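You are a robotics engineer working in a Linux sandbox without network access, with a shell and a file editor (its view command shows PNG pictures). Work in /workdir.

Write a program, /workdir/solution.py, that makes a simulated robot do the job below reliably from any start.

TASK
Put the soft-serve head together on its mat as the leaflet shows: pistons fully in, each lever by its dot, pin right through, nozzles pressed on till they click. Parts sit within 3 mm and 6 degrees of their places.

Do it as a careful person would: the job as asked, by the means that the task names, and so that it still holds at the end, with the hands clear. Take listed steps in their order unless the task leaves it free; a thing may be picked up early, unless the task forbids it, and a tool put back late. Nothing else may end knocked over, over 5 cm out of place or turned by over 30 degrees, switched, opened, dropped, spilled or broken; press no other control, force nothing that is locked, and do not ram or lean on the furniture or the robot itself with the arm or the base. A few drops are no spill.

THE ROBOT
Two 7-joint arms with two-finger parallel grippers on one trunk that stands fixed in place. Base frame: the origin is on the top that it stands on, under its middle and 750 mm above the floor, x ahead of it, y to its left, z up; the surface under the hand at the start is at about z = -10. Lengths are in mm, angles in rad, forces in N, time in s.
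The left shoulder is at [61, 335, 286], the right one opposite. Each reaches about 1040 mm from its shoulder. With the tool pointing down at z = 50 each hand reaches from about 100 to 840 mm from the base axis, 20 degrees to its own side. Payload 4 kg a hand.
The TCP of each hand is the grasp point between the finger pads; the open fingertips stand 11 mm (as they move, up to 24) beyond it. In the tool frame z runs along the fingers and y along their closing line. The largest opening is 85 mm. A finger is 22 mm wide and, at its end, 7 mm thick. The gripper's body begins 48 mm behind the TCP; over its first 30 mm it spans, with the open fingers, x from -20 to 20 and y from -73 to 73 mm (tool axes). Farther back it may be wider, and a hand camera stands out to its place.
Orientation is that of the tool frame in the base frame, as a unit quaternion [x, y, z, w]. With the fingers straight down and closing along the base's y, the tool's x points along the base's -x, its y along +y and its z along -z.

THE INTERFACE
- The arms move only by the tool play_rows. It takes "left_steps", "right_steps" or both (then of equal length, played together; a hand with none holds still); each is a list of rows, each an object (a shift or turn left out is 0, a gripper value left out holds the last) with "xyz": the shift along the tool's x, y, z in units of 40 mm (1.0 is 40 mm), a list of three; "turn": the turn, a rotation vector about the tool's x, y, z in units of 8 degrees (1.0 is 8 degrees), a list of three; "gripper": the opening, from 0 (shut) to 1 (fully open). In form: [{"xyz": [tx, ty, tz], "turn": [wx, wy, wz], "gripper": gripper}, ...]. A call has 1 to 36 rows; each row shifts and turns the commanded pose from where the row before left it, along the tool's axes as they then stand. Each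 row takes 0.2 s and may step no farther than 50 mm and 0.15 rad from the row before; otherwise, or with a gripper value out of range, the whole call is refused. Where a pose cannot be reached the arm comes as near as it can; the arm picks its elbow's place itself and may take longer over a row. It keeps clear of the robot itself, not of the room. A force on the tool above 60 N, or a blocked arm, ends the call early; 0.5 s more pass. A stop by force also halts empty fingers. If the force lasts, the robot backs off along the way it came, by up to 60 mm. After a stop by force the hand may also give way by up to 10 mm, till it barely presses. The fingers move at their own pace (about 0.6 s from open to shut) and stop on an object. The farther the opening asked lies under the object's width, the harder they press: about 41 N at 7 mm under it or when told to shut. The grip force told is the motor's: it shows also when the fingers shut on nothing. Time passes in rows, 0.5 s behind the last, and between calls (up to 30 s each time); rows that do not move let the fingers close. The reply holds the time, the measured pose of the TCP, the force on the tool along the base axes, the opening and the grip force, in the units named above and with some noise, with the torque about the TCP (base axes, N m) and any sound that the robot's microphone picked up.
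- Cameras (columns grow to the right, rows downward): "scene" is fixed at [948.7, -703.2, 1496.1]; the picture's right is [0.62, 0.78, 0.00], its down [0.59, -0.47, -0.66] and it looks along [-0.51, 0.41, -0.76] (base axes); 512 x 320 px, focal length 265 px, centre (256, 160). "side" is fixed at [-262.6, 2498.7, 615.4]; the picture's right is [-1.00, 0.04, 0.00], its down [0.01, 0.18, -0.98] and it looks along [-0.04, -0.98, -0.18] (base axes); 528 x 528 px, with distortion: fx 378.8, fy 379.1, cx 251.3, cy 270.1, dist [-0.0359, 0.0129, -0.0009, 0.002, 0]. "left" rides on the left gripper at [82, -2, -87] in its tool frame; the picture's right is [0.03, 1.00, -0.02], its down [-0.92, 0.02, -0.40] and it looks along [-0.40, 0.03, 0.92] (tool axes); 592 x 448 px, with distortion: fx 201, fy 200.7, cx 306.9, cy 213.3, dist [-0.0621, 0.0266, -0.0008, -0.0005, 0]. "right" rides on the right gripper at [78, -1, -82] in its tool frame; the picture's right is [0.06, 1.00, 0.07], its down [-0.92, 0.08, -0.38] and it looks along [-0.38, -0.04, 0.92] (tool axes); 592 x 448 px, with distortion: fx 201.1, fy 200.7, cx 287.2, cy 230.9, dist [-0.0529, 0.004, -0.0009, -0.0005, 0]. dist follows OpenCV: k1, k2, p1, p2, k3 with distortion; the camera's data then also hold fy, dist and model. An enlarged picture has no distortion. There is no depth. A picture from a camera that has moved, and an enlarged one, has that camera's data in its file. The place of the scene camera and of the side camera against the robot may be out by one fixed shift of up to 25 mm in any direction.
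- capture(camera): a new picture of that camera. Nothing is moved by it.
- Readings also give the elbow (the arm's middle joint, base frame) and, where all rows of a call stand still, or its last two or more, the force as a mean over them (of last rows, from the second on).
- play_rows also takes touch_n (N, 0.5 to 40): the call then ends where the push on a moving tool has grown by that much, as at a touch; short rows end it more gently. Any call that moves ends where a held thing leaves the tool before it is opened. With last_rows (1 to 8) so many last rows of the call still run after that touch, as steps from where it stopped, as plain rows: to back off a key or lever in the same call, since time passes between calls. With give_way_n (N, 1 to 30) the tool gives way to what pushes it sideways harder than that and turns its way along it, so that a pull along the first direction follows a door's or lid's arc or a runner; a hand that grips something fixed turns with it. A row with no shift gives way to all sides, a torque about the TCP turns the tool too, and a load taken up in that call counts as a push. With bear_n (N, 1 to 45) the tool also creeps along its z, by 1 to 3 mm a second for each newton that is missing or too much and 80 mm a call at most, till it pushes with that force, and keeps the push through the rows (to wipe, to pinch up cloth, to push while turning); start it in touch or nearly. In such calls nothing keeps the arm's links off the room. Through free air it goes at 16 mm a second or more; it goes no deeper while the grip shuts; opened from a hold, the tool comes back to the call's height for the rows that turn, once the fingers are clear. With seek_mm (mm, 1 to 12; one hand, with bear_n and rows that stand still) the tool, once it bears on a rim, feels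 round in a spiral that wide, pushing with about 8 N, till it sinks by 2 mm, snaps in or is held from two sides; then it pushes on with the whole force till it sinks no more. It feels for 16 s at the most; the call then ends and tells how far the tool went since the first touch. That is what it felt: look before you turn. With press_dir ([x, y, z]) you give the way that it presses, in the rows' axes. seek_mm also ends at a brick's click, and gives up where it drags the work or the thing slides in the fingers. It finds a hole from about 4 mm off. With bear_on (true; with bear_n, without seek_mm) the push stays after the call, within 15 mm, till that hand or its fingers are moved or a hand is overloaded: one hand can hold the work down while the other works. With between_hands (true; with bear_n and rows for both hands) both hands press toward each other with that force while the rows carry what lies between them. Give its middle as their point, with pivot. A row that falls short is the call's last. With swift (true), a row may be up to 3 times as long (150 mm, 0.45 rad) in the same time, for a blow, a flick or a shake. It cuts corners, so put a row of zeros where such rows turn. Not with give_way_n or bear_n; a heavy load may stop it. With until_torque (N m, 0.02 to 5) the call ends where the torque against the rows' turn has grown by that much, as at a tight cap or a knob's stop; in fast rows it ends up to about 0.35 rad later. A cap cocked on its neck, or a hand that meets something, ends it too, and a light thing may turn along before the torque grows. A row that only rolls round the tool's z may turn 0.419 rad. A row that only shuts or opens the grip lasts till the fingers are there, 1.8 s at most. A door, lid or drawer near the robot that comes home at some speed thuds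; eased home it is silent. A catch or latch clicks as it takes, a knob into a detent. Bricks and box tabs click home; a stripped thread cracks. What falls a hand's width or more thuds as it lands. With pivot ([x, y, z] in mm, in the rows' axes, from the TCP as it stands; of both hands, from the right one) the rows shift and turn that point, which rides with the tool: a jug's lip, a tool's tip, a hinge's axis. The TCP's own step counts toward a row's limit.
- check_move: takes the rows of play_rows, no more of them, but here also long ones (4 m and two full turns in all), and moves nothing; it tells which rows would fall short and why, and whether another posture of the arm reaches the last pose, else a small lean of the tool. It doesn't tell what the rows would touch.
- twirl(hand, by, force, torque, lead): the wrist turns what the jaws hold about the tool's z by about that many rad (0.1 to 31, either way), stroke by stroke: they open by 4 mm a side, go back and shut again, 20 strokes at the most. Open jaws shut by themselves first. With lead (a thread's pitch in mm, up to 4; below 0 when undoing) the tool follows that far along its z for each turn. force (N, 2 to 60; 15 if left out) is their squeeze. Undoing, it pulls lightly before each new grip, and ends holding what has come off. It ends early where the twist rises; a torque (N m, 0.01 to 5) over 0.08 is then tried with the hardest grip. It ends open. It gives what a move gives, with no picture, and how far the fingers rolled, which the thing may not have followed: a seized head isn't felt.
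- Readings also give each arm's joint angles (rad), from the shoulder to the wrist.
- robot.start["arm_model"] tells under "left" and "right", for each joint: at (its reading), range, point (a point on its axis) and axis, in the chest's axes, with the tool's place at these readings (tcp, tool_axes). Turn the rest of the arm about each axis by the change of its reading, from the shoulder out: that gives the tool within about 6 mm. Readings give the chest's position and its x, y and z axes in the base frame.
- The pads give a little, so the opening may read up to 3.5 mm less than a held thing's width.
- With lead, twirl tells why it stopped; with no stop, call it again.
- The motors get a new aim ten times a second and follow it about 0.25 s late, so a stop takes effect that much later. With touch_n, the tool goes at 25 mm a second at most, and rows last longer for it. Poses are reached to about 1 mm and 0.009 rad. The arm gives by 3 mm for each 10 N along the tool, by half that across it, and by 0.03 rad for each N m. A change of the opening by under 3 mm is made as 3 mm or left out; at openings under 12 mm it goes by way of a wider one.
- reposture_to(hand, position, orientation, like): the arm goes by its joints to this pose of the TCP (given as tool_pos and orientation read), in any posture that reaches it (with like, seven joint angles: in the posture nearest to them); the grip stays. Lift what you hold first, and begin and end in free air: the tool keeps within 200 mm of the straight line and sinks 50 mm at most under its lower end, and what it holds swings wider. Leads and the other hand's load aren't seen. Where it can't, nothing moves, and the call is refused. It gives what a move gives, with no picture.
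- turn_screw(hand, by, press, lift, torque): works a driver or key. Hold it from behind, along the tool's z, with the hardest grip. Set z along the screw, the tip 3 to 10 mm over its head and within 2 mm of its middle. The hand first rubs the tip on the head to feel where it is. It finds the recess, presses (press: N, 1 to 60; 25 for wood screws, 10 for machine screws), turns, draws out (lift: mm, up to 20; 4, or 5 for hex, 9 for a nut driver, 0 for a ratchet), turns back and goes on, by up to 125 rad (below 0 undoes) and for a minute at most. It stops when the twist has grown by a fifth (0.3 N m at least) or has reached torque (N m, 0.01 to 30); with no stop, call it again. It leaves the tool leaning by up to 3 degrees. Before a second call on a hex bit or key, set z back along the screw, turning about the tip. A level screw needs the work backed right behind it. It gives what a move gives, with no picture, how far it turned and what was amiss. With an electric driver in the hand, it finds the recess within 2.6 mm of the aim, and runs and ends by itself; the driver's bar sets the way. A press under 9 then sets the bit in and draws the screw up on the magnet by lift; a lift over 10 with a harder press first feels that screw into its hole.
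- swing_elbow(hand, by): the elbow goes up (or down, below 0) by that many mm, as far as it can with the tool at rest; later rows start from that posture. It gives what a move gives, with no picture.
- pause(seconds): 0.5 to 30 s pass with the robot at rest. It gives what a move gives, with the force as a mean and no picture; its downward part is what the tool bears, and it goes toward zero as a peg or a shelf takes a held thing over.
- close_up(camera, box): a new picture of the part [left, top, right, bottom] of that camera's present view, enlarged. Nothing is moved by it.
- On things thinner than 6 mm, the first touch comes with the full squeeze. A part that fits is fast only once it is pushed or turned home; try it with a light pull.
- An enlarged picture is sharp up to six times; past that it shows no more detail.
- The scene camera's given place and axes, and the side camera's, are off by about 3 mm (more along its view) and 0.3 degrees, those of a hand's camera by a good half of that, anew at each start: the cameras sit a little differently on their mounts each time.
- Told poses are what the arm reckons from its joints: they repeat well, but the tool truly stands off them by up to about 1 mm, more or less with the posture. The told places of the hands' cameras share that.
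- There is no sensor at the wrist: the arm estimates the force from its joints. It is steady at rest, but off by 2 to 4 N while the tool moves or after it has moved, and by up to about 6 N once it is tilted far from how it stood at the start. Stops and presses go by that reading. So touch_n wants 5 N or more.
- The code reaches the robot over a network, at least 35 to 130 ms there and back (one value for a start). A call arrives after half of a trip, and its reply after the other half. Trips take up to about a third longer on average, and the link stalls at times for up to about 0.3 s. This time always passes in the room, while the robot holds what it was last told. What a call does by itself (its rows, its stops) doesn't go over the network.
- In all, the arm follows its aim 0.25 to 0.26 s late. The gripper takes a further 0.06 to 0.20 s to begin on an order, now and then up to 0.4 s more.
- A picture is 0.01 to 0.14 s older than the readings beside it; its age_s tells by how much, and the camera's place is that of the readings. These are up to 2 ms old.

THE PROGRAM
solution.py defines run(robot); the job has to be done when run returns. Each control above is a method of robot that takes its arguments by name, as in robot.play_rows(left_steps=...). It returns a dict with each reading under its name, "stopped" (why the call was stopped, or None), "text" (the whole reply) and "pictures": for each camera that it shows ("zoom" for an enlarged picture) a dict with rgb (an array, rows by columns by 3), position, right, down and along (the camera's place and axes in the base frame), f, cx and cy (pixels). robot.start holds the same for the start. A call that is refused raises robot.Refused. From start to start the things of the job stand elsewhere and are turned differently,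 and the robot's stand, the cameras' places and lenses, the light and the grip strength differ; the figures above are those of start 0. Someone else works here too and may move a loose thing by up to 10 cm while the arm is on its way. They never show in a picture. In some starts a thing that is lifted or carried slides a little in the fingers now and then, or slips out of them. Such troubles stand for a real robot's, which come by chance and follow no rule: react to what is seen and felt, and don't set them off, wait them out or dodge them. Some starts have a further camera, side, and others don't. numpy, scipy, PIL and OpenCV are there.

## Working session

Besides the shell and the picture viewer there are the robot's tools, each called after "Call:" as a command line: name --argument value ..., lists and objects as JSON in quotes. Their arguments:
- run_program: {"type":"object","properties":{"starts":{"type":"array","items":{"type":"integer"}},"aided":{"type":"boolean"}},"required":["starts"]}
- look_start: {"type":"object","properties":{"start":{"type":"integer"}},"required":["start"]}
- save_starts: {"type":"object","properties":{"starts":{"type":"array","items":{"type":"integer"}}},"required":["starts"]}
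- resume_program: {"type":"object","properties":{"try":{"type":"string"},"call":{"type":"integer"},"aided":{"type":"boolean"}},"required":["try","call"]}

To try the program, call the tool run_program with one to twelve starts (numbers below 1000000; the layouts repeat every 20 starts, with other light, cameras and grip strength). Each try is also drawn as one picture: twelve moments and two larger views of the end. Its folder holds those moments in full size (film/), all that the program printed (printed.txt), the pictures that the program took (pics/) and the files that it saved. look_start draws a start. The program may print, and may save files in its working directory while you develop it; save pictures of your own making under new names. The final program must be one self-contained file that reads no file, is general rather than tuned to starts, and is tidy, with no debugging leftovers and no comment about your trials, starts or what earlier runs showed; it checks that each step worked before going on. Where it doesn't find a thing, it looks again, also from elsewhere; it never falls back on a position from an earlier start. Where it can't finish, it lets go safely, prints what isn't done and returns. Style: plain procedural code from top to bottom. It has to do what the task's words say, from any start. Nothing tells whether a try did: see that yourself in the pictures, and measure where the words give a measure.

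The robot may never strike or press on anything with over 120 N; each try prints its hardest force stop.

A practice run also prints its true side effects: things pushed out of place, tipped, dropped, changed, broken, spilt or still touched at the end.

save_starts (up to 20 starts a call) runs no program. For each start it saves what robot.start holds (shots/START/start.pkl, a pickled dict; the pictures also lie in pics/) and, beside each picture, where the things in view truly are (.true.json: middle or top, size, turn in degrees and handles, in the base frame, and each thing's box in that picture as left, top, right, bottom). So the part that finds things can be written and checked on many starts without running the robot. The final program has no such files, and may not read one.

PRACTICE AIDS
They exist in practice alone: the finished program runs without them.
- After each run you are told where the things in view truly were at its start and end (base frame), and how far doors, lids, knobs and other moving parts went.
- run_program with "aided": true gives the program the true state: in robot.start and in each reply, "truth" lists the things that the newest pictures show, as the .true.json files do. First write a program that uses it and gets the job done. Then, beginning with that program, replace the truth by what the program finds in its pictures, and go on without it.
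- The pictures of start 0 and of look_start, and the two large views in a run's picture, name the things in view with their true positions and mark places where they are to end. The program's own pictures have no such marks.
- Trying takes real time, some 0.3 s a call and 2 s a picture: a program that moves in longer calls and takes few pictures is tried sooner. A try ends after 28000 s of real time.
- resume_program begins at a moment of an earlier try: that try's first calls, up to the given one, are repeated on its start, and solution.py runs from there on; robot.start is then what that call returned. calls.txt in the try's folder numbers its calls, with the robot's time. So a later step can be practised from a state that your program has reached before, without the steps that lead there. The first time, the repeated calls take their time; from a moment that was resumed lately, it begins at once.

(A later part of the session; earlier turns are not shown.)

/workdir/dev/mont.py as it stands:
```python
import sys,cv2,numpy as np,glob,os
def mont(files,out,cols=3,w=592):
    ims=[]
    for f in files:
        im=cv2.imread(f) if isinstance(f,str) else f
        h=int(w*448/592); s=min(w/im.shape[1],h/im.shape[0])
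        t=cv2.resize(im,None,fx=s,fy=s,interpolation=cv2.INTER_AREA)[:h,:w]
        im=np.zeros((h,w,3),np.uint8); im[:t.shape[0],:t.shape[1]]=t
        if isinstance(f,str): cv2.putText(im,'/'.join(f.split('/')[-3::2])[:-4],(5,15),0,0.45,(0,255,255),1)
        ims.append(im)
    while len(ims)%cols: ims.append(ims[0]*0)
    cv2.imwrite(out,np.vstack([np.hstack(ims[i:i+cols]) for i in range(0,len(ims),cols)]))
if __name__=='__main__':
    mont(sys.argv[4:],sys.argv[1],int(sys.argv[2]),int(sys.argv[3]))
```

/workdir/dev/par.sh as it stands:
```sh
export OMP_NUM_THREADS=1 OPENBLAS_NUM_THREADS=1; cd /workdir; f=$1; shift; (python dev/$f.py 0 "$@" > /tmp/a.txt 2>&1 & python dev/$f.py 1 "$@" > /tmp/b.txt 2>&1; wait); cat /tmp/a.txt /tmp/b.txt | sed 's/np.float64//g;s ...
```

```bash
cd /workdir && cat src/*.py dev/trace.py > solution.py && time bash dev/par.sh mock; cat dev/trace.py
```

```text
1 12 528s #284 cpu36 {'p:sto': 1, 'h:lev': 2, 'p:pin': 1} {}
24 12 545s #291 cpu27 {'p:sto': 1, 'h:lev': 3, 'p:pin': 1} {}
28 12 488s #281 cpu17 {'p:sto': 2, 'h:lev': 2, 'p:pin': 1} {}
33 12 450s #268 cpu20 {'p:sto': 1, 'h:lev': 2, 'p:pin': 1} {}
38 12 566s #295 cpu24 {'l:pis': 1, 'h:lev': 2, 'p:pin': 1} {"the piston can't be seated or passed on as it is held": 2}
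9 8 361s #203 cpu87 {'p:sto': 1, 'h:sto': 1, 'l:lev': 1} {"the brown lever lies where the fingers can't get at it": 8}
25 12 557s #300 cpu32 {'p:sto': 2, 'h:lev': 3, 'p:pin': 1} {}
32 12 504s #293 cpu31 {'p:sto': 2, 'h:lev': 3, 'p:pin': 1} {}
36 12 564s #303 cpu33 {'h:noz': 1, 'p:sto': 2, 'h:lev': 2, 'p:pin': 1} {}
39 12 520s #286 cpu59 {'p:sto': 1, 'h:lev': 2, 'l:lev': 1, 'p:pin': 1} {"the pink lever can't be seated or passed on as it is held": 2}


# ======== development tracing
import pickle, time, traceback
np.set_printoptions(precision=2, suppress=True, linewidth=200)
_LOG = open('log.txt', 'w'); _S = Record(depth=0, cell=None, n=0, truth={}, k=0)
def LOG(*a):
    t = _S.cell.reading.get('time_s', 0) if _S.cell else 0
    print(f'{t:6.1f} #{_S.n} c{time.process_time():.0f} ' + '. ' * _S.depth, *a, file=_LOG); _LOG.flush()
def _fmt(a):
    if isinstance(a, Record):
        if hasattr(a, 'robot'): return ''
        if hasattr(a, 'kind'): return name_of(a)
        if hasattr(a, 'rgb'): return 'view'
        return '{' + ' '.join(f'{k}={_fmt(v)}' for k, v in vars(a).items()) + '}'
    if isinstance(a, np.ndarray):
        return f'<{np.round(a[:3,3],1)} z{a[:3,2]} x{a[:3,0]}>' if a.shape == (4, 4) else str(a) if a.size < 8 else f'arr{a.shape}'
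    if isinstance(a, (list, tuple, collections.deque)): return '[' + ' '.join(map(_fmt, a)) + ']' if len(a) < 4 else f'list{len(a)}'
    return f'{a:.2f}' if isinstance(a, float) else str(a)
def _wrap(name, enter=True, after=None):
    if name not in globals(): return
    f = globals()[name]
    def g(*a, **k):
        if enter: LOG(name, *[_fmt(x) for x in a], k or '')
        _S.depth += 1
        try: r = f(*a, **k)
        finally: _S.depth -= 1
        if after: after(r, *a, **k)
        elif not enter or r is not None: LOG(name, *([] if enter else [_fmt(x) for x in a[:3]]), '->', _fmt(r))
        return r
    globals()[name] = g
def _terr(t):
    n = {'pin': 'pivot pin', 'nozzle': 'star nozzle', 'stopper': 'air bleed stopper', 'block': 'dispenser block'}.get(t.kind, name_of(t))
    if t.pose is None or n not in _S.truth: return ''
    c = middle(t.form, t.pose); return 'err' + str(min((c - x for x in _S.truth[n]), key=norm))
def _draw(tag, views, thing):
    if thing.pose is None: return
    for i, view in enumerate(views):
        im = getattr(view, 'im', None)
        if im is None: im = view.im = view.rgb[:, :, ::-1].copy()
        P, D, W = outline(thing.form, thing.pose, view.pose[:3, 3]); P = P[W > 0]
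        for p in project(view, P[visible(view, P, [(thing.form, thing.pose)])]):
            cv2.circle(im, tuple(int(x) for x in np.round(p * 16)), 12, (255, 0, 255) if thing.seat is not None else (255, 128, 0), -1, cv2.LINE_AA, 4)
        cv2.imwrite(f'o{view.n:04d}.jpg', im, [cv2.IMWRITE_JPEG_QUALITY, 80])
def _rel(cell, t):
    if t.seat is None or t.pose is None or cell.block.pose is None: return ''
    r = inverse(seat_pose(cell, t)) @ t.pose
    return f'seat{r[:3,3]} tilt{r[:2,2]/DEG}' + (f' roll{r[1,0]/DEG:.1f}' if t.kind == 'lever' else '') if norm(r[:2, 3]) < 25 else ''
def _follow(r, cell, t, views, guesses, hold, sure=None):
    if t.pose is None: return LOG('follow', name_of(t), bool(r), f'{_S.sc[-1]:.2f}', [v.n for v in views])
    LOG('follow', name_of(t), bool(r), f'{_S.sc[-1]:.2f}', [v.n for v in views], len(guesses), 'moved', middle(t.form, t.pose) - middle(t.form, guesses[len(guesses) // 2 if len(guesses) < 100 else 0]),
        f'{norm(turn_between(guesses[0], t.pose))/DEG:.1f}deg', _terr(t), _rel(cell, t)); _draw('f', views, t)
def _recognise(r, cell, t, ss):
    LOG('recognise', name_of(t), f'{min(_S.sc)*100:.0f}%', [s.view.n for s in ss], _fmt(t.pose), _terr(t)); _draw('r', [s.view for s in ss], t)
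_S.sc = collections.deque([0], 2); _wrap('edge_score', False, lambda r, *a: _S.sc.append(r))
def _glide(r, cell, goals, *a, **k):
    hand, goal = next(iter(goals.items()))
    if k or not r or (a and a[0] in (16, 25, 50, 10, 12)):
        A = cell.block.pose[:3, :3] if cell.block.pose is not None else np.eye(3)
        LOG('glide', hand, *a, *k.values(), r, 'off', (tool_pose(cell, hand)[:3, 3] - goal[:3, 3]) @ A, 'F', force_on(cell, hand) @ A, 'oth', force_on(cell, OTHER[hand]) @ A,
            _rel(cell, cell.held[hand]) if cell.held[hand] else (tool_pose(cell, hand)[:3, 3] @ A).round(1))
def _view(v, *a): v.n = _S.n
def _cell(c, robot): _S.cell = c; c.robot = _Robot(robot)
class _Robot:
    def __init__(s, r): s.r = r; s.start = r.start; s.Refused = r.Refused
    def __getattr__(s, k):
        def g(**kw):
            try: r = getattr(s.r, k)(**kw)
            except s.Refused as e: _S.n += 1; LOG('REFUSED', k, str(e)[:200], kw.get('hand') and (joint_angles(_S.cell, kw['hand']), np.array(kw['like']), tool_pose(_S.cell, kw['hand'])[:3, 3], np.array(kw['position']))); raise
            _S.n += 1
            for n in {t['name'] for t in r.get('truth') or []}: _S.truth[n] = [np.array(t['centre']) for t in r['truth'] if t['name'] == n]
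            x = [l for l in r['text'].splitlines() if not l.startswith(('left_', 'right_', 'chest', 'time_s', 'left joints', 'right joints', 'head', 'hardest', 'stops so'))]
            if x and k not in ('close_up', 'capture'): LOG('TEXT', k, ' / '.join(x)[:150])
            return r
        return g
for _n in 'back_out clear_beside search find_again pick_up hand_over lay_down aim let_go press_home brace insert fit_part withdraw look_over press enter feed'.split(): _wrap(_n)
for _n in 'best_pick find_level close_on stand_aside best_push'.split(): _wrap(_n, False)
_wrap('follow', False, _follow); _wrap('recognise', False, _recognise); _wrap('glide_together', False, _glide); _wrap('hand_view', False, _view); _wrap('new_cell', False, _cell)
_wrap('grab', False, lambda r, c, h, p: LOG('grab', h, p.width)); _wrap('lose', False, lambda r, p, w: LOG('LOSE', r))
_wrap('survey_block', False, lambda r, c: LOG('block', _fmt(c.block.pose), f'{c.block.scale*166:.1f} {_S.sc[-1]:.2f}', _terr(c.block), c.mount))
import io
_EV = open('events.pkl', 'wb'); _FORMS = {}
class _P(pickle.Pickler):
    def persistent_id(s, o):
        if isinstance(o, _Robot): return ('none',)
        if isinstance(o, dict) and 'time_s' in o and 'text' in o: return ('plain', {k: v for k, v in o.items() if k not in ('pictures', 'text', 'truth')})
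        if isinstance(o, Record):
            if hasattr(o, 'rgb'): return ('view', {k: v for k, v in vars(o).items() if k not in ('rgb', 'slopes', 'im', 'free')})
            if hasattr(o, 'skin') and len(o.hulls) != 2: return ('form', _FORMS.get(id(o)))
def _snap(name):
    f = globals()[name]
    def g(*a, **k):
        b = io.BytesIO(); _P(b).dump((a, k)); pickle.dump((name, _S.n, dict(_S.truth), b.getvalue()), _EV); _EV.flush()
        return f(*a, **k)
    globals()[name] = g
for _n in 'find_level size_block calibrate recognise follow best_pick best_placing best_handover best_push best_brace best_rest travel read_dots fit_part insert press_home'.split():
    if _n in globals(): _snap(_n)
_wrap('gripper_shape', False, lambda r, gap: _FORMS.__setitem__(id(r), gap))
_wrap('as_view', False, lambda v, p, *a: setattr(v, 'key', (tuple(float(x) for x in p['position']), float(p['f']), float(p['cx']), float(p['cy']), p.get('age_s'))))
def _main(f):
    def run(robot):
        try: f(robot)
        except Exception: LOG('CRASH', traceback.format_exc()); raise
    return run
run = _main(run)
def _leaf(r, cell, thing, views, *a):
    if thing is cell.leaflet and r and not _S.k:
        _S.k = 1
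        for h in HANDS:
            c = apply(thing.pose @ SHEET, [(-210, 148, 0), (210, 148, 0), (210, -148, 0), (-210, -148, 0)]); v = look_at(cell, h, c, 5)
            M = cv2.getPerspectiveTransform(np.float32(project(v, c)), np.float32([(0, 0), (630, 0), (630, 445), (0, 445)]))
            cv2.imwrite(f'leaf_{h}.jpg', cv2.warpPerspective(v.rgb[:, :, ::-1], M, (630, 445)))
_wrap('find_level', False, _leaf)
real	4m9.021s
user	6m5.589s
sys	0m1.308s
```

Call:
run_program --starts '[122,123,124,127,130,131,133,134,135,136,137,139]' --aided true

```text
start 122: the program ran to its end; ended at 783 s after 519 calls; force stops 0; side effects: none; picture: runs/024_start122/film.png
truly, at the start (base frame, mm): piston middle [757.0, 360.0, 27.0], turned -9.0 degrees; piston middle [677.0, 372.0, 27.0], turned -9.0 degrees; piston middle [598.0, 384.0, 27.0], turned -9.0 degrees; pivot pin middle [694.0, 486.0, 27.0], turned -99.0 degrees; brown lever middle [496.0, -116.0, 17.0], turned -165.0 degrees; yellow lever middle [587.0, -171.0, 18.0], turned 35.0 degrees; pink lever middle [604.0, -142.0, 62.0], turned -5.0 degrees; air bleed stopper middle [683.0, -243.0, 28.0], turned -42.0 degrees; air bleed stopper middle [587.0, -246.0, 28.0], turned -60.0 degrees; star nozzle middle [696.0, -73.0, 29.0], turned 71.0 degrees; star nozzle middle [616.0, -64.0, 29.0], turned -6.0 degrees; star nozzle middle [536.0, -55.0, 29.0], turned 76.0 degrees; soft-serve head leaflet middle [346.0, 276.0, 131.0], turned 76.0 degrees; dispenser block middle [609.0, 128.0, 40.0], turned -7.0 degrees; piston drying board middle [684.0, 409.0, 14.0], turned 81.0 degrees; rubber bar mat middle [612.0, 150.0, 1.0], turned 83.0 degrees
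truly, at the end (base frame, mm): piston middle [674.0, 149.0, 29.0], turned -6.0 degrees; piston middle [618.0, 155.0, 29.0], turned -6.0 degrees; piston middle [562.0, 160.0, 29.0], turned -6.0 degrees; pivot pin middle [626.0, 166.0, 67.0], turned -96.0 degrees; brown lever middle [564.0, 175.0, 87.0], turned -6.0 degrees; yellow lever middle [619.0, 169.0, 87.0], turned -7.0 degrees; pink lever middle [675.0, 163.0, 87.0], turned -6.0 degrees; air bleed stopper middle [642.0, 117.0, 53.0], turned 53.0 degrees; air bleed stopper middle [586.0, 124.0, 53.0], turned -37.0 degrees; star nozzle middle [555.0, 91.0, 30.0], turned -7.0 degrees; star nozzle middle [611.0, 85.0, 30.0], turned -7.0 degrees; star nozzle middle [666.0, 79.0, 30.0], turned -6.0 degrees; piston drying board middle [684.0, 409.0, 14.0], turned 81.0 degrees; soft-serve head leaflet middle [346.0, 276.0, 131.0], turned 76.0 degrees; dispenser block middle [615.0, 130.0, 40.0], turned -6.0 degrees; rubber bar mat middle [612.0, 150.0, 1.0], turned 83.0 degrees
The head is put together.

start 123: the program ran to its end; ended at 1108 s after 698 calls; force stops 0; side effects: none; picture: runs/024_start123/film.png
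truly, at the start (base frame, mm): piston middle [705.0, 426.0, 22.0], turned 155.0 degrees; piston middle [635.0, 459.0, 22.0], turned 155.0 degrees; piston middle [566.0, 491.0, 22.0], turned 155.0 degrees; pivot pin middle [680.0, 559.0, 22.0], turned -115.0 degrees; brown lever middle [492.0, -127.0, 13.0], turned 53.0 degrees; yellow lever middle [698.0, -215.0, 10.0], turned 52.0 degrees; pink lever middle [620.0, -91.0, 55.0], turned -13.0 degrees; air bleed stopper middle [745.0, -196.0, 12.0], turned -76.0 degrees; air bleed stopper middle [480.0, -200.0, 12.0], turned -67.0 degrees; star nozzle middle [708.0, -33.0, 24.0], turned -89.0 degrees; star nozzle middle [633.0, -17.0, 24.0], turned -13.0 degrees; star nozzle middle [559.0, 0.0, 24.0], turned -73.0 degrees; lever drying board middle [622.0, -83.0, 15.0], turned 77.0 degrees; piston drying board middle [650.0, 491.0, 9.0], turned 65.0 degrees; soft-serve head leaflet middle [312.0, 195.0, 127.0], turned 84.0 degrees; dispenser block middle [591.0, 168.0, 35.0], turned -3.0 degrees
truly, at the end (base frame, mm): piston middle [649.0, 186.0, 24.0], turned -2.0 degrees; piston middle [544.0, 191.0, 24.0], turned -2.0 degrees; piston middle [596.0, 188.0, 24.0], turned -2.0 degrees; pivot pin middle [603.0, 199.0, 60.0], turned -93.0 degrees; brown lever middle [544.0, 205.0, 79.0], turned -2.0 degrees; yellow lever middle [597.0, 203.0, 79.0], turned -3.0 degrees; pink lever middle [650.0, 201.0, 79.0], turned -3.0 degrees; air bleed stopper middle [569.0, 157.0, 47.0], turned 28.0 degrees; air bleed stopper middle [621.0, 155.0, 47.0], turned 42.0 degrees; star nozzle middle [541.0, 124.0, 25.0], turned -2.0 degrees; star nozzle middle [647.0, 120.0, 25.0], turned 177.0 degrees; star nozzle middle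 [594.0, 122.0, 25.0], turned 0.0 degrees; piston drying board middle [650.0, 491.0, 9.0], turned 65.0 degrees; dispenser block middle [595.0, 165.0, 35.0], turned -2.0 degrees; rubber bar mat middle [592.0, 188.0, -2.0], turned 87.0 degrees; soft-serve head leaflet middle [312.0, 196.0, 127.0], turned 84.0 degrees
the piston can't be seated or passed on as it is held
the piston can't be seated or passed on as it is held
the piston can't be seated or passed on as it is held
the piston can't be seated or passed on as it is held
the yellow lever doesn't go in
the yellow lever doesn't go in
The head is put together.

start 124: the program ran to its end; ended at 851 s after 536 calls; force stops 0; side effects: none; picture: runs/024_start124/film.png
truly, at the start (base frame, mm): piston middle [786.0, 341.0, 20.0], turned 175.0 degrees; piston middle [710.0, 359.0, 20.0], turned -7.0 degrees; piston middle [635.0, 368.0, 20.0], turned 173.0 degrees; pivot pin middle [722.0, 469.0, 20.0], turned -97.0 degrees; brown lever middle [529.0, -195.0, 10.0], turned -46.0 degrees; yellow lever middle [678.0, -237.0, 10.0], turned 89.0 degrees; pink lever middle [573.0, -182.0, 29.0], turned -45.0 degrees; air bleed stopper middle [561.0, -232.0, 22.0], turned 38.0 degrees; air bleed stopper middle [502.0, -104.0, 20.0], turned -179.0 degrees; star nozzle middle [715.0, -106.0, 21.0], turned 78.0 degrees; star nozzle middle [636.0, -94.0, 21.0], turned -21.0 degrees; star nozzle middle [562.0, -74.0, 21.0], turned -20.0 degrees; soft-serve head leaflet middle [331.0, 141.0, 125.0], turned 76.0 degrees; lever drying board middle [621.0, -160.0, 13.0], turned 75.0 degrees; dispenser block middle [604.0, 105.0, 33.0], turned -10.0 degrees; rubber bar mat middle [608.0, 127.0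, -5.0], turned 80.0 degrees
truly, at the end (base frame, mm): piston middle [670.0, 110.0, 22.0], turned -12.0 degrees; piston middle [618.0, 121.0, 22.0], turned -12.0 degrees; piston middle [565.0, 132.0, 22.0], turned -12.0 degrees; pivot pin middle [626.0, 130.0, 58.0], turned -102.0 degrees; brown lever middle [568.0, 145.0, 77.0], turned -12.0 degrees; yellow lever middle [620.0, 134.0, 77.0], turned -12.0 degrees; pink lever middle [673.0, 123.0, 77.0], turned -12.0 degrees; air bleed stopper middle [585.0, 94.0, 45.0], turned -164.0 degrees; air bleed stopper middle [637.0, 83.0, 45.0], turned -132.0 degrees; star nozzle middle [551.0, 66.0, 22.0], turned -14.0 degrees; star nozzle middle [604.0, 56.0, 22.0], turned -12.0 degrees; star nozzle middle [656.0, 45.0, 23.0], turned -12.0 degrees; piston drying board middle [715.0, 395.0, 7.0], turned 83.0 degrees; lever drying board middle [621.0, -160.0, 13.0], turned 75.0 degrees; soft-serve head leaflet middle [331.0, 141.0, 125.0], turned 76.0 degrees
truly, parts that move: brown cake box right lid wing turns from 90 (shut) to 0 (open) degrees: 0 at the start, 0 to 0 on the way, 0 at the end
the piston slipped out of the fingers
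The head is put together.

start 127: the simulator could not run this start; take another

start 130: the program ran to its end; ended at 1291 s after 750 calls; force stops 0; side effects: head pin is still touched; picture: runs/024_start130/film.png
truly, at the start (base frame, mm): piston middle [670.0, 210.0, 26.0], turned 175.0 degrees; piston middle [595.0, 217.0, 26.0], turned 175.0 degrees; piston middle [518.0, 222.0, 26.0], turned -5.0 degrees; pivot pin middle [602.0, 324.0, 26.0], turned -95.0 degrees; brown lever middle [584.0, -402.0, 17.0], turned -143.0 degrees; yellow lever middle [757.0, -431.0, 17.0], turned -93.0 degrees; pink lever middle [651.0, -377.0, 43.0], turned 108.0 degrees; air bleed stopper middle [787.0, -384.0, 26.0], turned 122.0 degrees; air bleed stopper middle [608.0, -359.0, 26.0], turned -169.0 degrees; star nozzle middle [782.0, -319.0, 27.0], turned -91.0 degrees; star nozzle middle [712.0, -290.0, 27.0], turned -23.0 degrees; star nozzle middle [644.0, -262.0, 27.0], turned 54.0 degrees; soft-serve head leaflet middle [364.0, -157.0, 131.0], turned 103.0 degrees; dispenser block middle [631.0, -58.0, 39.0], turned 6.0 degrees; rubber bar mat middle [629.0, -38.0, 2.0], turned 96.0 degrees; piston drying board middle [597.0, 251.0, 13.0], turned 85.0 degrees
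truly, at the end (base frame, mm): piston middle [685.0, -27.0, 28.0], turned 7.0 degrees; piston middle [633.0, -33.0, 28.0], turned 7.0 degrees; piston middle [581.0, -39.0, 28.0], turned 7.0 degrees; pivot pin middle [568.0, 573.0, 226.0], turned 129.0 degrees; brown lever middle [580.0, -25.0, 83.0], turned 6.0 degrees; yellow lever middle [632.0, -19.0, 83.0], turned 6.0 degrees; pink lever middle [684.0, -16.0, 83.0], turned 7.0 degrees; air bleed stopper middle [611.0, -68.0, 51.0], turned 67.0 degrees; air bleed stopper middle [663.0, -62.0, 51.0], turned -48.0 degrees; star nozzle middle [589.0, -104.0, 29.0], turned 7.0 degrees; star nozzle middle [693.0, -92.0, 29.0], turned 7.0 degrees; star nozzle middle [641.0, -98.0, 29.0], turned 6.0 degrees; lever drying board middle [689.0, -353.0, 19.0], turned 67.0 degrees; piston drying board middle [597.0, 251.0, 13.0], turned 85.0 degrees; soft-serve head leaflet middle [364.0, -157.0, 131.0], turned 103.0 degrees; blue napkin middle [146.0, -475.0, 16.0], its own corners [[247.0, -545.0, -1.0], [252.0, -451.0, -1.0], [43.0, -473.0, -1.0], [170.0, -545.0, 23.0]], 25% lying open
the brown lever slipped out of the fingers
the pin slipped out of the fingers
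the pin slipped out of the fingers
the pin lies where the fingers can't get at it
the pin lies where the fingers can't get at it
the pin slipped out of the fingers
the pin lies where the fingers can't get at it
the pin slipped out of the fingers
the pin slipped out of the fingers
Not done: pin

start 131: the program ran to its end; ended at 836 s after 495 calls; force stops 0; side effects: none; picture: runs/024_start131/film.png
truly, at the start (base frame, mm): piston middle [686.0, 216.0, 22.0], turned 144.0 degrees; piston middle [627.0, 259.0, 22.0], turned 144.0 degrees; piston middle [568.0, 302.0, 22.0], turned 144.0 degrees; pivot pin middle [686.0, 343.0, 22.0], turned -126.0 degrees; brown lever middle [681.0, -490.0, 7.0], turned 125.0 degrees; yellow lever middle [789.0, -337.0, 13.0], turned 145.0 degrees; pink lever middle [689.0, -376.0, 13.0], turned -40.0 degrees; air bleed stopper middle [628.0, -428.0, 22.0], turned -36.0 degrees; air bleed stopper middle [830.0, -343.0, 22.0], turned -90.0 degrees; star nozzle middle [705.0, -238.0, 24.0], turned 37.0 degrees; star nozzle middle [646.0, -281.0, 23.0], turned -53.0 degrees; star nozzle middle [589.0, -325.0, 24.0], turned 39.0 degrees; soft-serve head leaflet middle [370.0, -100.0, 128.0], turned 92.0 degrees; lever drying board middle [687.0, -330.0, 15.0], turned 127.0 degrees; dispenser block middle [640.0, -57.0, 35.0], turned 8.0 degrees; piston drying board middle [646.0, 286.0, 10.0], turned 54.0 degrees
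truly, at the end (base frame, mm): piston middle [690.0, -28.0, 24.0], turned 7.0 degrees; piston middle [590.0, -39.0, 24.0], turned 7.0 degrees; piston middle [640.0, -33.0, 24.0], turned 7.0 degrees; pivot pin middle [688.0, 342.0, 22.0], turned -126.0 degrees; brown lever middle [588.0, -27.0, 77.0], turned 7.0 degrees; yellow lever middle [639.0, -22.0, 77.0], turned 7.0 degrees; pink lever middle [689.0, -376.0, 13.0], turned -40.0 degrees; air bleed stopper middle [618.0, -68.0, 46.0], turned -130.0 degrees; air bleed stopper middle [669.0, -62.0, 46.0], turned -68.0 degrees; star nozzle middle [697.0, -91.0, 25.0], turned 8.0 degrees; star nozzle middle [597.0, -103.0, 25.0], turned 7.0 degrees; star nozzle middle [647.0, -97.0, 25.0], turned 7.0 degrees; lever drying board middle [687.0, -330.0, 15.0], turned 127.0 degrees; piston drying board middle [647.0, 286.0, 10.0], turned 54.0 degrees; blue napkin middle [170.0, -490.0, 13.0], its own corners [[273.0, -556.0, -4.0], [275.0, -463.0, -4.0], [67.0, -491.0, -4.0], [196.0, -559.0, 20.0]], 25% lying open
the pink lever lies where the fingers can't get at it
the pink lever lies where the fingers can't get at it
the pink lever lies where the fingers can't get at it
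the pink lever lies where the fingers can't get at it
the pink lever lies where the fingers can't get at it
the pink lever lies where the fingers can't get at it
the pink lever lies where the fingers can't get at it
the pink lever lies where the fingers can't get at it
Not done: pink lever, pin

start 133: the program ran to its end; ended at 898 s after 569 calls; force stops 0; side effects: none; picture: runs/024_start133/film.png
truly, at the start (base frame, mm): piston middle [691.0, 230.0, 23.0], turned -169.0 degrees; piston middle [621.0, 216.0, 23.0], turned 11.0 degrees; piston middle [553.0, 203.0, 23.0], turned -169.0 degrees; pivot pin middle [601.0, 315.0, 23.0], turned -79.0 degrees; brown lever middle [711.0, -350.0, 55.0], turned 35.0 degrees; yellow lever middle [779.0, -391.0, 15.0], turned -79.0 degrees; pink lever middle [714.0, -327.0, 22.0], turned -79.0 degrees; air bleed stopper middle [650.0, -350.0, 24.0], turned 52.0 degrees; air bleed stopper middle [701.0, -279.0, 24.0], turned -172.0 degrees; star nozzle middle [787.0, -201.0, 24.0], turned -166.0 degrees; star nozzle middle [717.0, -213.0, 25.0], turned 10.0 degrees; star nozzle middle [648.0, -225.0, 24.0], turned -170.0 degrees; soft-serve head leaflet middle [377.0, -83.0, 130.0], turned 101.0 degrees; piston drying board middle [615.0, 248.0, 11.0], turned 101.0 degrees; dispenser block middle [654.0, -34.0, 35.0], turned 10.0 degrees; rubber bar mat middle [650.0, -14.0, 1.0], turned 100.0 degrees
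truly, at the end (base frame, mm): piston middle [698.0, -2.0, 25.0], turned 10.0 degrees; piston middle [602.0, -18.0, 25.0], turned 10.0 degrees; piston middle [650.0, -10.0, 25.0], turned 10.0 degrees; pivot pin middle [654.0, 1.0, 58.0], turned -80.0 degrees; brown lever middle [600.0, -5.0, 76.0], turned 10.0 degrees; yellow lever middle [648.0, 2.0, 76.0], turned 10.0 degrees; pink lever middle [696.0, 11.0, 76.0], turned 8.0 degrees; air bleed stopper middle [631.0, -44.0, 46.0], turned -116.0 degrees; air bleed stopper middle [679.0, -36.0, 46.0], turned -117.0 degrees; star nozzle middle [661.0, -70.0, 26.0], turned 12.0 degrees; star nozzle middle [612.0, -78.0, 26.0], turned 10.0 degrees; star nozzle middle [708.0, -61.0, 26.0], turned 11.0 degrees; piston drying board middle [616.0, 249.0, 11.0], turned 101.0 degrees; lever drying board middle [730.0, -273.0, 17.0], turned 100.0 degrees; blue napkin middle [193.0, -479.0, 15.0], its own corners [[298.0, -542.0, -2.0], [297.0, -449.0, -2.0], [90.0, -482.0, -2.0], [221.0, -547.0, 22.0]], 25% lying open
the nozzle can't be seated or passed on as it is held
the nozzle can't be seated or passed on as it is held
The head is put together.

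start 134: the program ran to its end; ended at 1138 s after 632 calls; force stops 0; side effects: none; picture: runs/024_start134/film.png
truly, at the start (base frame, mm): piston middle [401.0, 403.0, 15.0], turned -140.0 degrees; piston middle [347.0, 358.0, 15.0], turned -140.0 degrees; piston middle [294.0, 313.0, 16.0], turned -140.0 degrees; pivot pin middle [282.0, 434.0, 16.0], turned -50.0 degrees; brown lever middle [594.0, -158.0, 6.0], turned 46.0 degrees; yellow lever middle [805.0, 8.0, 1.0], turned -150.0 degrees; pink lever middle [658.0, -110.0, 17.0], turned -37.0 degrees; air bleed stopper middle [760.0, -38.0, 16.0], turned -151.0 degrees; air bleed stopper middle [657.0, -141.0, 7.0], turned -18.0 degrees; star nozzle middle [655.0, 43.0, 17.0], turned 47.0 degrees; star nozzle middle [608.0, -7.0, 17.0], turned -125.0 degrees; star nozzle middle [564.0, -56.0, 17.0], turned 133.0 degrees; soft-serve head leaflet middle [262.0, 7.0, 123.0], turned 122.0 degrees; piston drying board middle [326.0, 383.0, 4.0], turned 130.0 degrees; dispenser block middle [498.0, 147.0, 28.0], turned 32.0 degrees; rubber bar mat middle [486.0, 165.0, -7.0], turned 122.0 degrees
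truly, at the end (base frame, mm): piston middle [453.0, 140.0, 18.0], turned 31.0 degrees; piston middle [494.0, 165.0, 18.0], turned 32.0 degrees; piston middle [536.0, 190.0, 18.0], turned 32.0 degrees; pivot pin middle [494.0, 176.0, 51.0], turned -59.0 degrees; brown lever middle [447.0, 151.0, 68.0], turned 31.0 degrees; yellow lever middle [488.0, 176.0, 68.0], turned 31.0 degrees; pink lever middle [529.0, 201.0, 68.0], turned 32.0 degrees; air bleed stopper middle [532.0, 152.0, 39.0], turned 136.0 degrees; air bleed stopper middle [489.0, 127.0, 39.0], turned 1.0 degrees; star nozzle middle [527.0, 113.0, 19.0], turned 33.0 degrees; star nozzle middle [485.0, 88.0, 19.0], turned 29.0 degrees; star nozzle middle [568.0, 138.0, 18.0], turned 32.0 degrees; piston drying board middle [326.0, 383.0, 4.0], turned 130.0 degrees; blue napkin middle [244.0, -440.0, 8.0], its own corners [[365.0, -458.0, -9.0], [329.0, -372.0, -9.0], [151.0, -482.0, -9.0], [296.0, -492.0, 15.0]], 25% lying open; dispenser block middle [506.0, 146.0, 28.0], turned 32.0 degrees; rubber bar mat middle [487.0, 165.0, -7.0], turned 122.0 degrees
the stopper lies where the fingers can't get at it
the stopper can't be seated or passed on as it is held
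the brown lever is no longer where it lay
The head is put together.

start 135: the program ran to its end; ended at 1195 s after 774 calls; force stops 0; side effects: none; picture: runs/024_start135/film.png
truly, at the start (base frame, mm): piston middle [645.0, 362.0, 22.0], turned 172.0 degrees; piston middle [572.0, 373.0, 23.0], turned 172.0 degrees; piston middle [499.0, 383.0, 22.0], turned 172.0 degrees; pivot pin middle [585.0, 477.0, 23.0], turned -98.0 degrees; brown lever middle [494.0, -279.0, 4.0], turned -93.0 degrees; yellow lever middle [591.0, -232.0, 14.0], turned -161.0 degrees; pink lever middle [483.0, -108.0, 14.0], turned 59.0 degrees; air bleed stopper middle [455.0, -178.0, 23.0], turned 20.0 degrees; air bleed stopper middle [655.0, -219.0, 13.0], turned -149.0 degrees; star nozzle middle [579.0, -91.0, 24.0], turned -9.0 degrees; star nozzle middle [506.0, -79.0, 24.0], turned -60.0 degrees; star nozzle middle [433.0, -67.0, 24.0], turned -9.0 degrees; soft-serve head leaflet middle [233.0, 137.0, 129.0], turned 77.0 degrees; piston drying board middle [576.0, 407.0, 10.0], turned 82.0 degrees; dispenser block middle [513.0, 100.0, 36.0], turned -11.0 degrees; rubber bar mat middle [517.0, 122.0, -1.0], turned 79.0 degrees
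truly, at the end (base frame, mm): piston middle [568.0, 106.0, 25.0], turned -14.0 degrees; piston middle [518.0, 118.0, 25.0], turned -15.0 degrees; piston middle [469.0, 131.0, 25.0], turned -15.0 degrees; pivot pin middle [526.0, 127.0, 60.0], turned -104.0 degrees; brown lever middle [472.0, 143.0, 78.0], turned -14.0 degrees; yellow lever middle [521.0, 132.0, 78.0], turned -15.0 degrees; pink lever middle [571.0, 119.0, 78.0], turned -15.0 degrees; air bleed stopper middle [485.0, 94.0, 47.0], turned -162.0 degrees; air bleed stopper middle [535.0, 81.0, 47.0], turned -130.0 degrees; star nozzle middle [452.0, 68.0, 26.0], turned -15.0 degrees; star nozzle middle [552.0, 43.0, 26.0], turned -14.0 degrees; star nozzle middle [502.0, 56.0, 26.0], turned -14.0 degrees; piston drying board middle [579.0, 407.0, 10.0], turned 81.0 degrees; lever drying board middle [498.0, -144.0, 16.0], turned 81.0 degrees
truly, parts that move: brown cake box lid turns from 90 (shut) to 0 (open) degrees: 0 at the start, 0 to 0 on the way, 0 at the end; brown cake box back wall turns from 90 (shut) to 0 (open) degrees: -0 at the start, -0 to -0 on the way, -0 at the end
the yellow lever doesn't go in
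the yellow lever doesn't go in
the yellow lever doesn't go in
the right hand finds no free way
The head is put together.

start 136: the program ran to its end; ended at 921 s after 540 calls; force stops 0; side effects: none; picture: runs/024_start136/film.png
truly, at the start (base frame, mm): piston middle [703.0, 470.0, 17.0], turned -153.0 degrees; piston middle [637.0, 436.0, 17.0], turned -153.0 degrees; piston middle [572.0, 403.0, 17.0], turned -153.0 degrees; pivot pin middle [587.0, 529.0, 17.0], turned -63.0 degrees; brown lever middle [492.0, -127.0, 8.0], turned 62.0 degrees; yellow lever middle [714.0, -179.0, 8.0], turned -89.0 degrees; pink lever middle [615.0, -99.0, 49.0], turned -10.0 degrees; air bleed stopper middle [665.0, -74.0, 18.0], turned -95.0 degrees; air bleed stopper middle [570.0, -208.0, 8.0], turned 24.0 degrees; star nozzle middle [704.0, -41.0, 19.0], turned 71.0 degrees; star nozzle middle [632.0, -28.0, 19.0], turned 75.0 degrees; star nozzle middle [558.0, -15.0, 19.0], turned -12.0 degrees; soft-serve head leaflet middle [300.0, 88.0, 123.0], turned 92.0 degrees; dispenser block middle [592.0, 154.0, 30.0], turned -6.0 degrees; rubber bar mat middle [594.0, 173.0, -7.0], turned 84.0 degrees
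truly, at the end (base frame, mm): piston middle [648.0, 172.0, 19.0], turned -6.0 degrees; piston middle [597.0, 177.0, 19.0], turned -6.0 degrees; piston middle [546.0, 182.0, 19.0], turned -6.0 degrees; pivot pin middle [604.0, 187.0, 53.0], turned -96.0 degrees; brown lever middle [548.0, 195.0, 72.0], turned -6.0 degrees; yellow lever middle [598.0, 190.0, 72.0], turned -5.0 degrees; pink lever middle [649.0, 185.0, 72.0], turned -6.0 degrees; air bleed stopper middle [619.0, 143.0, 41.0], turned -151.0 degrees; air bleed stopper middle [569.0, 148.0, 41.0], turned -64.0 degrees; star nozzle middle [540.0, 119.0, 20.0], turned -5.0 degrees; star nozzle middle [641.0, 108.0, 20.0], turned -8.0 degrees; star nozzle middle [590.0, 113.0, 20.0], turned -7.0 degrees; piston drying board middle [621.0, 466.0, 5.0], turned 117.0 degrees; dispenser block middle [595.0, 154.0, 29.0], turned -6.0 degrees; rubber bar mat middle [594.0, 173.0, -7.0], turned 84.0 degrees
truly, parts that move: brown cake box inner wall turns from 90 (shut) to 0 (open) degrees: 0 at the start, 0 to 0 on the way, 0 at the end
The head is put together.

start 137: the program ran to its end; ended at 1000 s after 589 calls; force stops 0; side effects: none; picture: runs/024_start137/film.png
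truly, at the start (base frame, mm): piston middle [741.0, 371.0, 23.0], turned 164.0 degrees; piston middle [672.0, 390.0, 23.0], turned 164.0 degrees; piston middle [603.0, 410.0, 23.0], turned 164.0 degrees; pivot pin middle [699.0, 490.0, 23.0], turned -106.0 degrees; brown lever middle [438.0, -128.0, 15.0], turned -98.0 degrees; yellow lever middle [717.0, -156.0, 25.0], turned 143.0 degrees; pink lever middle [638.0, -136.0, 15.0], turned 40.0 degrees; air bleed stopper middle [612.0, -255.0, 14.0], turned 127.0 degrees; air bleed stopper middle [751.0, -186.0, 14.0], turned -164.0 degrees; star nozzle middle [702.0, -79.0, 25.0], turned -7.0 degrees; star nozzle middle [630.0, -70.0, 25.0], turned 3.0 degrees; star nozzle middle [558.0, -60.0, 25.0], turned 124.0 degrees; soft-serve head leaflet middle [346.0, 101.0, 130.0], turned 77.0 degrees; lever drying board middle [620.0, -132.0, 17.0], turned 83.0 degrees; dispenser block middle [630.0, 116.0, 36.0], turned -9.0 degrees; rubber bar mat middle [633.0, 137.0, 1.0], turned 81.0 degrees
truly, at the end (base frame, mm): piston middle [684.0, 131.0, 26.0], turned -8.0 degrees; piston middle [635.0, 139.0, 26.0], turned -8.0 degrees; piston middle [586.0, 146.0, 26.0], turned -8.0 degrees; pivot pin middle [642.0, 148.0, 60.0], turned -98.0 degrees; brown lever middle [588.0, 159.0, 78.0], turned -8.0 degrees; yellow lever middle [637.0, 151.0, 78.0], turned -8.0 degrees; pink lever middle [687.0, 145.0, 78.0], turned -9.0 degrees; air bleed stopper middle [606.0, 112.0, 47.0], turned 138.0 degrees; air bleed stopper middle [655.0, 104.0, 47.0], turned -67.0 degrees; star nozzle middle [576.0, 84.0, 27.0], turned -6.0 degrees; star nozzle middle [625.0, 77.0, 27.0], turned -10.0 degrees; star nozzle middle [675.0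, 69.0, 27.0], turned -10.0 degrees; piston drying board middle [681.0, 423.0, 12.0], turned 74.0 degrees; lever drying board middle [620.0, -132.0, 17.0], turned 83.0 degrees
truly, parts that move: brown cake box right side turns from 90 (shut) to 0 (open) degrees: 0 at the start, 0 to 0 on the way, 0 at the end
the nozzle can't be seated or passed on as it is held
the nozzle can't be seated or passed on as it is held
the yellow lever doesn't go in
The head is put together.

start 139: the program ran to its end; ended at 894 s after 560 calls; force stops 0; side effects: none; picture: runs/024_start139/film.png
truly, at the start (base frame, mm): piston middle [707.0, 124.0, 18.0], turned 171.0 degrees; piston middle [632.0, 137.0, 18.0], turned 171.0 degrees; piston middle [557.0, 149.0, 18.0], turned 171.0 degrees; pivot pin middle [648.0, 245.0, 19.0], turned -99.0 degrees; brown lever middle [564.0, -377.0, 9.0], turned -7.0 degrees; yellow lever middle [777.0, -506.0, 6.0], turned 98.0 degrees; pink lever middle [645.0, -400.0, 9.0], turned -7.0 degrees; air bleed stopper middle [786.0, -399.0, 19.0], turned -14.0 degrees; air bleed stopper middle [617.0, -414.0, 19.0], turned 140.0 degrees; star nozzle middle [768.0, -327.0, 20.0], turned -113.0 degrees; star nozzle middle [692.0, -319.0, 20.0], turned 82.0 degrees; star nozzle middle [617.0, -310.0, 20.0], turned -71.0 degrees; soft-serve head leaflet middle [373.0, -111.0, 124.0], turned 89.0 degrees; dispenser block middle [643.0, -112.0, 32.0], turned 3.0 degrees; rubber bar mat middle [642.0, -93.0, -6.0], turned 93.0 degrees; piston drying board middle [637.0, 172.0, 6.0], turned 81.0 degrees
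truly, at the end (base frame, mm): piston middle [708.0, -92.0, 21.0], turned -2.0 degrees; piston middle [655.0, -90.0, 21.0], turned -2.0 degrees; piston middle [603.0, -89.0, 21.0], turned -1.0 degrees; pivot pin middle [662.0, -79.0, 57.0], turned 89.0 degrees; brown lever middle [604.0, -74.0, 76.0], turned -2.0 degrees; yellow lever middle [656.0, -76.0, 76.0], turned -1.0 degrees; pink lever middle [709.0, -78.0, 76.0], turned -1.0 degrees; air bleed stopper middle [681.0, -123.0, 44.0], turned 53.0 degrees; air bleed stopper middle [629.0, -122.0, 44.0], turned -37.0 degrees; star nozzle middle [654.0, -156.0, 22.0], turned -2.0 degrees; star nozzle middle [707.0, -157.0, 22.0], turned -1.0 degrees; star nozzle middle [601.0, -154.0, 22.0], turned -2.0 degrees; lever drying board middle [688.0, -385.0, 12.0], turned 83.0 degrees; tea cup middle [136.0, 636.0, 206.0], turned 123.0 degrees; piston drying board middle [638.0, 172.0, 6.0], turned 81.0 degrees; blue napkin middle [133.0, -499.0, 8.0], its own corners [[229.0, -575.0, -8.0], [240.0, -482.0, -8.0], [30.0, -490.0, -8.0], [152.0, -570.0, 16.0]], 25% lying open
the pin slipped out of the fingers
The head is put together.
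```

```bash
cd /workdir && cat dev/an.py dev/lg.py dev/seg.py dev/ev.py && grep -n "fit_part  pin" runs/024_start130/log.txt
```

```text
"""an.py run [n]: the few lines before each setback"""
import sys, subprocess, re
out = subprocess.run(['python', '/workdir/dev/lg.py', sys.argv[1], '0', '9999', r'follow block True|enter|pick_up|let_go|feed|search|recognise \D*[012]?\d%|stand_aside.*True|fit_part|find_again|close_on.*True'], capture_output=True, text=True).stdout.splitlines()
out = [re.sub(r'^\d+ ', '', l).replace('the commanded pose is now the measured one', '').replace('hand=', '').replace('tool=', '').strip()[:125] for l in out]
n = int(sys.argv[2]) if len(sys.argv) > 2 else 7; last = 0
for i, l in enumerate(out):
    if 'withdraw' in l: print('*', ' | '.join(out[max(last, i - n):i])); last = i + 1
"""compact view of a log: lg.py run from to"""
import sys, re, glob
run = glob.glob(f'/workdir/runs/*{sys.argv[1]}')[0] if not sys.argv[1].startswith('/') else sys.argv[1]
a, b = (int(x) for x in (sys.argv[2:4] or (0, 99999))); skip = sys.argv[4] if len(sys.argv) > 4 else 'ZZZ'
acc = []
def nums(s): return [float(x) for x in re.findall(r'-?\d+\.?\d*', s)]
def flush():
    if acc: print('   ', ' '.join(acc)); acc.clear()
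def r1(s): return re.sub(r'\s+', ' ', re.sub(r'-?\d+\.\d*', lambda m: f'{float(m[0]):.1f}'.replace('-0.0', '0').replace('.0', ''), s)).replace('[ ', '[').replace(' ]', ']')
for l in open(run + '/log.txt'):
    m = re.match(r'\s*([\d.]+) #(\d+) c\d+ [. ]*(.*)', l)
    if not m: continue
    t, n, s = float(m[1]), int(m[2]), m[3]
    if not a <= n <= b or re.search(skip, s): continue
    if s.startswith(('best_push', 'aim ', 'pick_up ->')) or 'changed by as much' in s: continue
    if s.startswith('glide'):
        g = re.match(r'glide (\w)\w+ (.*?) ?(True|False) off \[(.*?)\] F \[(.*?)\] oth \[(.*?)\] (.*)', s)
        off, F, O = nums(g[4]), nums(g[5]), nums(g[6]); k = max(range(3), key=lambda i: abs(F[i]))
        p = nums(g[7]) or [0,0,0]; pos = p[2] if 'seat' in g[7] else p[k]
        acc.append(f"{'' if g[3]=='True' else '!'}{pos:.1f}/{off[k]:.0f}/{'xyz'[k]}{F[k]:.0f}"); continue
    flush()
    if s.startswith('follow'):
        g = re.match(r'follow (.*?) (True|False) (\S+) (\[.*?\]) ?(\d*)(.*)', s); s = f"f {g[1]} {'' if g[2]=='True' else 'NO '}{g[3]} g{g[5]}" + r1(re.sub(r'moved \[.*?\] \S+deg' if g[5] != '1' else 'ZZ', '', g[6]))
    elif s.startswith(('insert', 'brace', 'search', 'enter', 'feed', 'press  ')): s = re.split(r'[{<]', s)[0][:30]
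    else: s = r1(s)[:130]
    print(f'{t:.0f} #{n}', s)
flush()
"""seg.py run word: call ranges of fit_part for that kind"""
import sys, re
L=[(int(m[1]), m[2]) for l in open(f'/workdir/runs/{sys.argv[1]}/log.txt') if (m:=re.match(r'\s*[\d.]+ #(\d+) c\d+ [. ]*fit_part +(.*)', l))]+[(9999,'')]
k=[i for i,(n,s) in enumerate(L) if sys.argv[2] in s]
print(*((L[k[0]][0]+1, L[k[-1]+1][0]) if k else (0,0)))
import sys, pickle, glob, time, io, json, os; sys.path.insert(0, '/workdir/dev')
for f in sorted(glob.glob('/workdir/src/*.py')): exec(compile(open(f).read(), f, 'exec'))
from mont import mont
np.set_printoptions(precision=2, suppress=True, linewidth=190)
@functools.lru_cache(4)
def pics(run):
    out = {}
    for f in glob.glob(run + '/pics/*.json'):
        if 'true' in f: continue
        p = json.load(open(f)); out[tuple(p['position']), p['f'], p['cx'], p['cy'], p.get('age_s')] = (f[:-4] + 'png', p)
    return out
class U(pickle.Unpickler):
    def persistent_load(s, p):
        if p[0] == 'none': return None
        if p[0] == 'plain': return p[1]
        if p[0] == 'form': return None if p[1] is None else gripper_shape(p[1])
        f, pic = pics(s.run)[p[1]['key']]; v = as_view(dict(pic, rgb=cv2.imread(f)[:, :, ::-1])); vars(v).update(p[1]); s.views.append(v); return v
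def events(run, *names):
    run = run if os.path.isdir(run) else '/workdir/runs/' + run
    out, f = [], open(run + '/events.pkl', 'rb')
    while True:
        try: name, n, truth, b = pickle.load(f)
        except Exception: return out
        def load(b=b):
            global look
            u = U(io.BytesIO(b)); u.run = run; u.views = []; a, k = u.load()
            for t in a[0].things + [x for x in a if hasattr(x, 'kind')]: resize(t, t.scale)
            for v in u.views:
                if hasattr(v, 'grey'): keep = look; look = lambda c, h: v; look_round(a[0], v.hand); look = keep
            return a
        if not names or name in names: out.append(Record(name=name, n=n, truth=truth, load=load))
NAMES = {'pin': 'pivot pin', 'nozzle': 'star nozzle', 'stopper': 'air bleed stopper', 'block': 'dispenser block'}
def terr(t, truth, pose=None):
    pose = t.pose if pose is None else pose; n = NAMES.get(t.kind, name_of(t))
    if pose is None or n not in truth: return np.full(3, np.nan)
    return min((middle(t.form, pose) - x for x in truth[n]), key=norm)
def draw(view, items, im=None, r=14):
    if im is None: im = view.rgb[:, :, ::-1].copy()
    for form, pose in items:
        P, D, W = outline(form, pose, view.pose[:3, 3]); P = P[W > 0]; W = W[W > 0]; k = visible(view, P, items)
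        for p, w in zip(project(view, P[k]), W[k]):
            cv2.circle(im, tuple(int(x) for x in np.round(p * 16)), r, (255, 0, 255) if w > .5 else (255, 128, 0), -1, cv2.LINE_AA, 4)
    return im
def runs(*ns): return [r for n in ns for r in sorted(glob.glob(f'/workdir/runs/{n:03d}_start*'), key=lambda r: int(r.split('start')[1]))]
444: 738.6 #457 c118  fit_part  pink lever 
517: 815.8 #514 c124  fit_part  pin 
531: 847.8 #526 c125  fit_part  pin 
552: 897.0 #552 c141  fit_part  pin 
589: 947.5 #580 c148  fit_part  pin 
626: 990.5 #606 c155  fit_part  pin 
673:1083.7 #649 c187  fit_part  pin 
710:1131.9 #675 c194  fit_part  pin 
757:1215.9 #715 c222  fit_part  pin 
```

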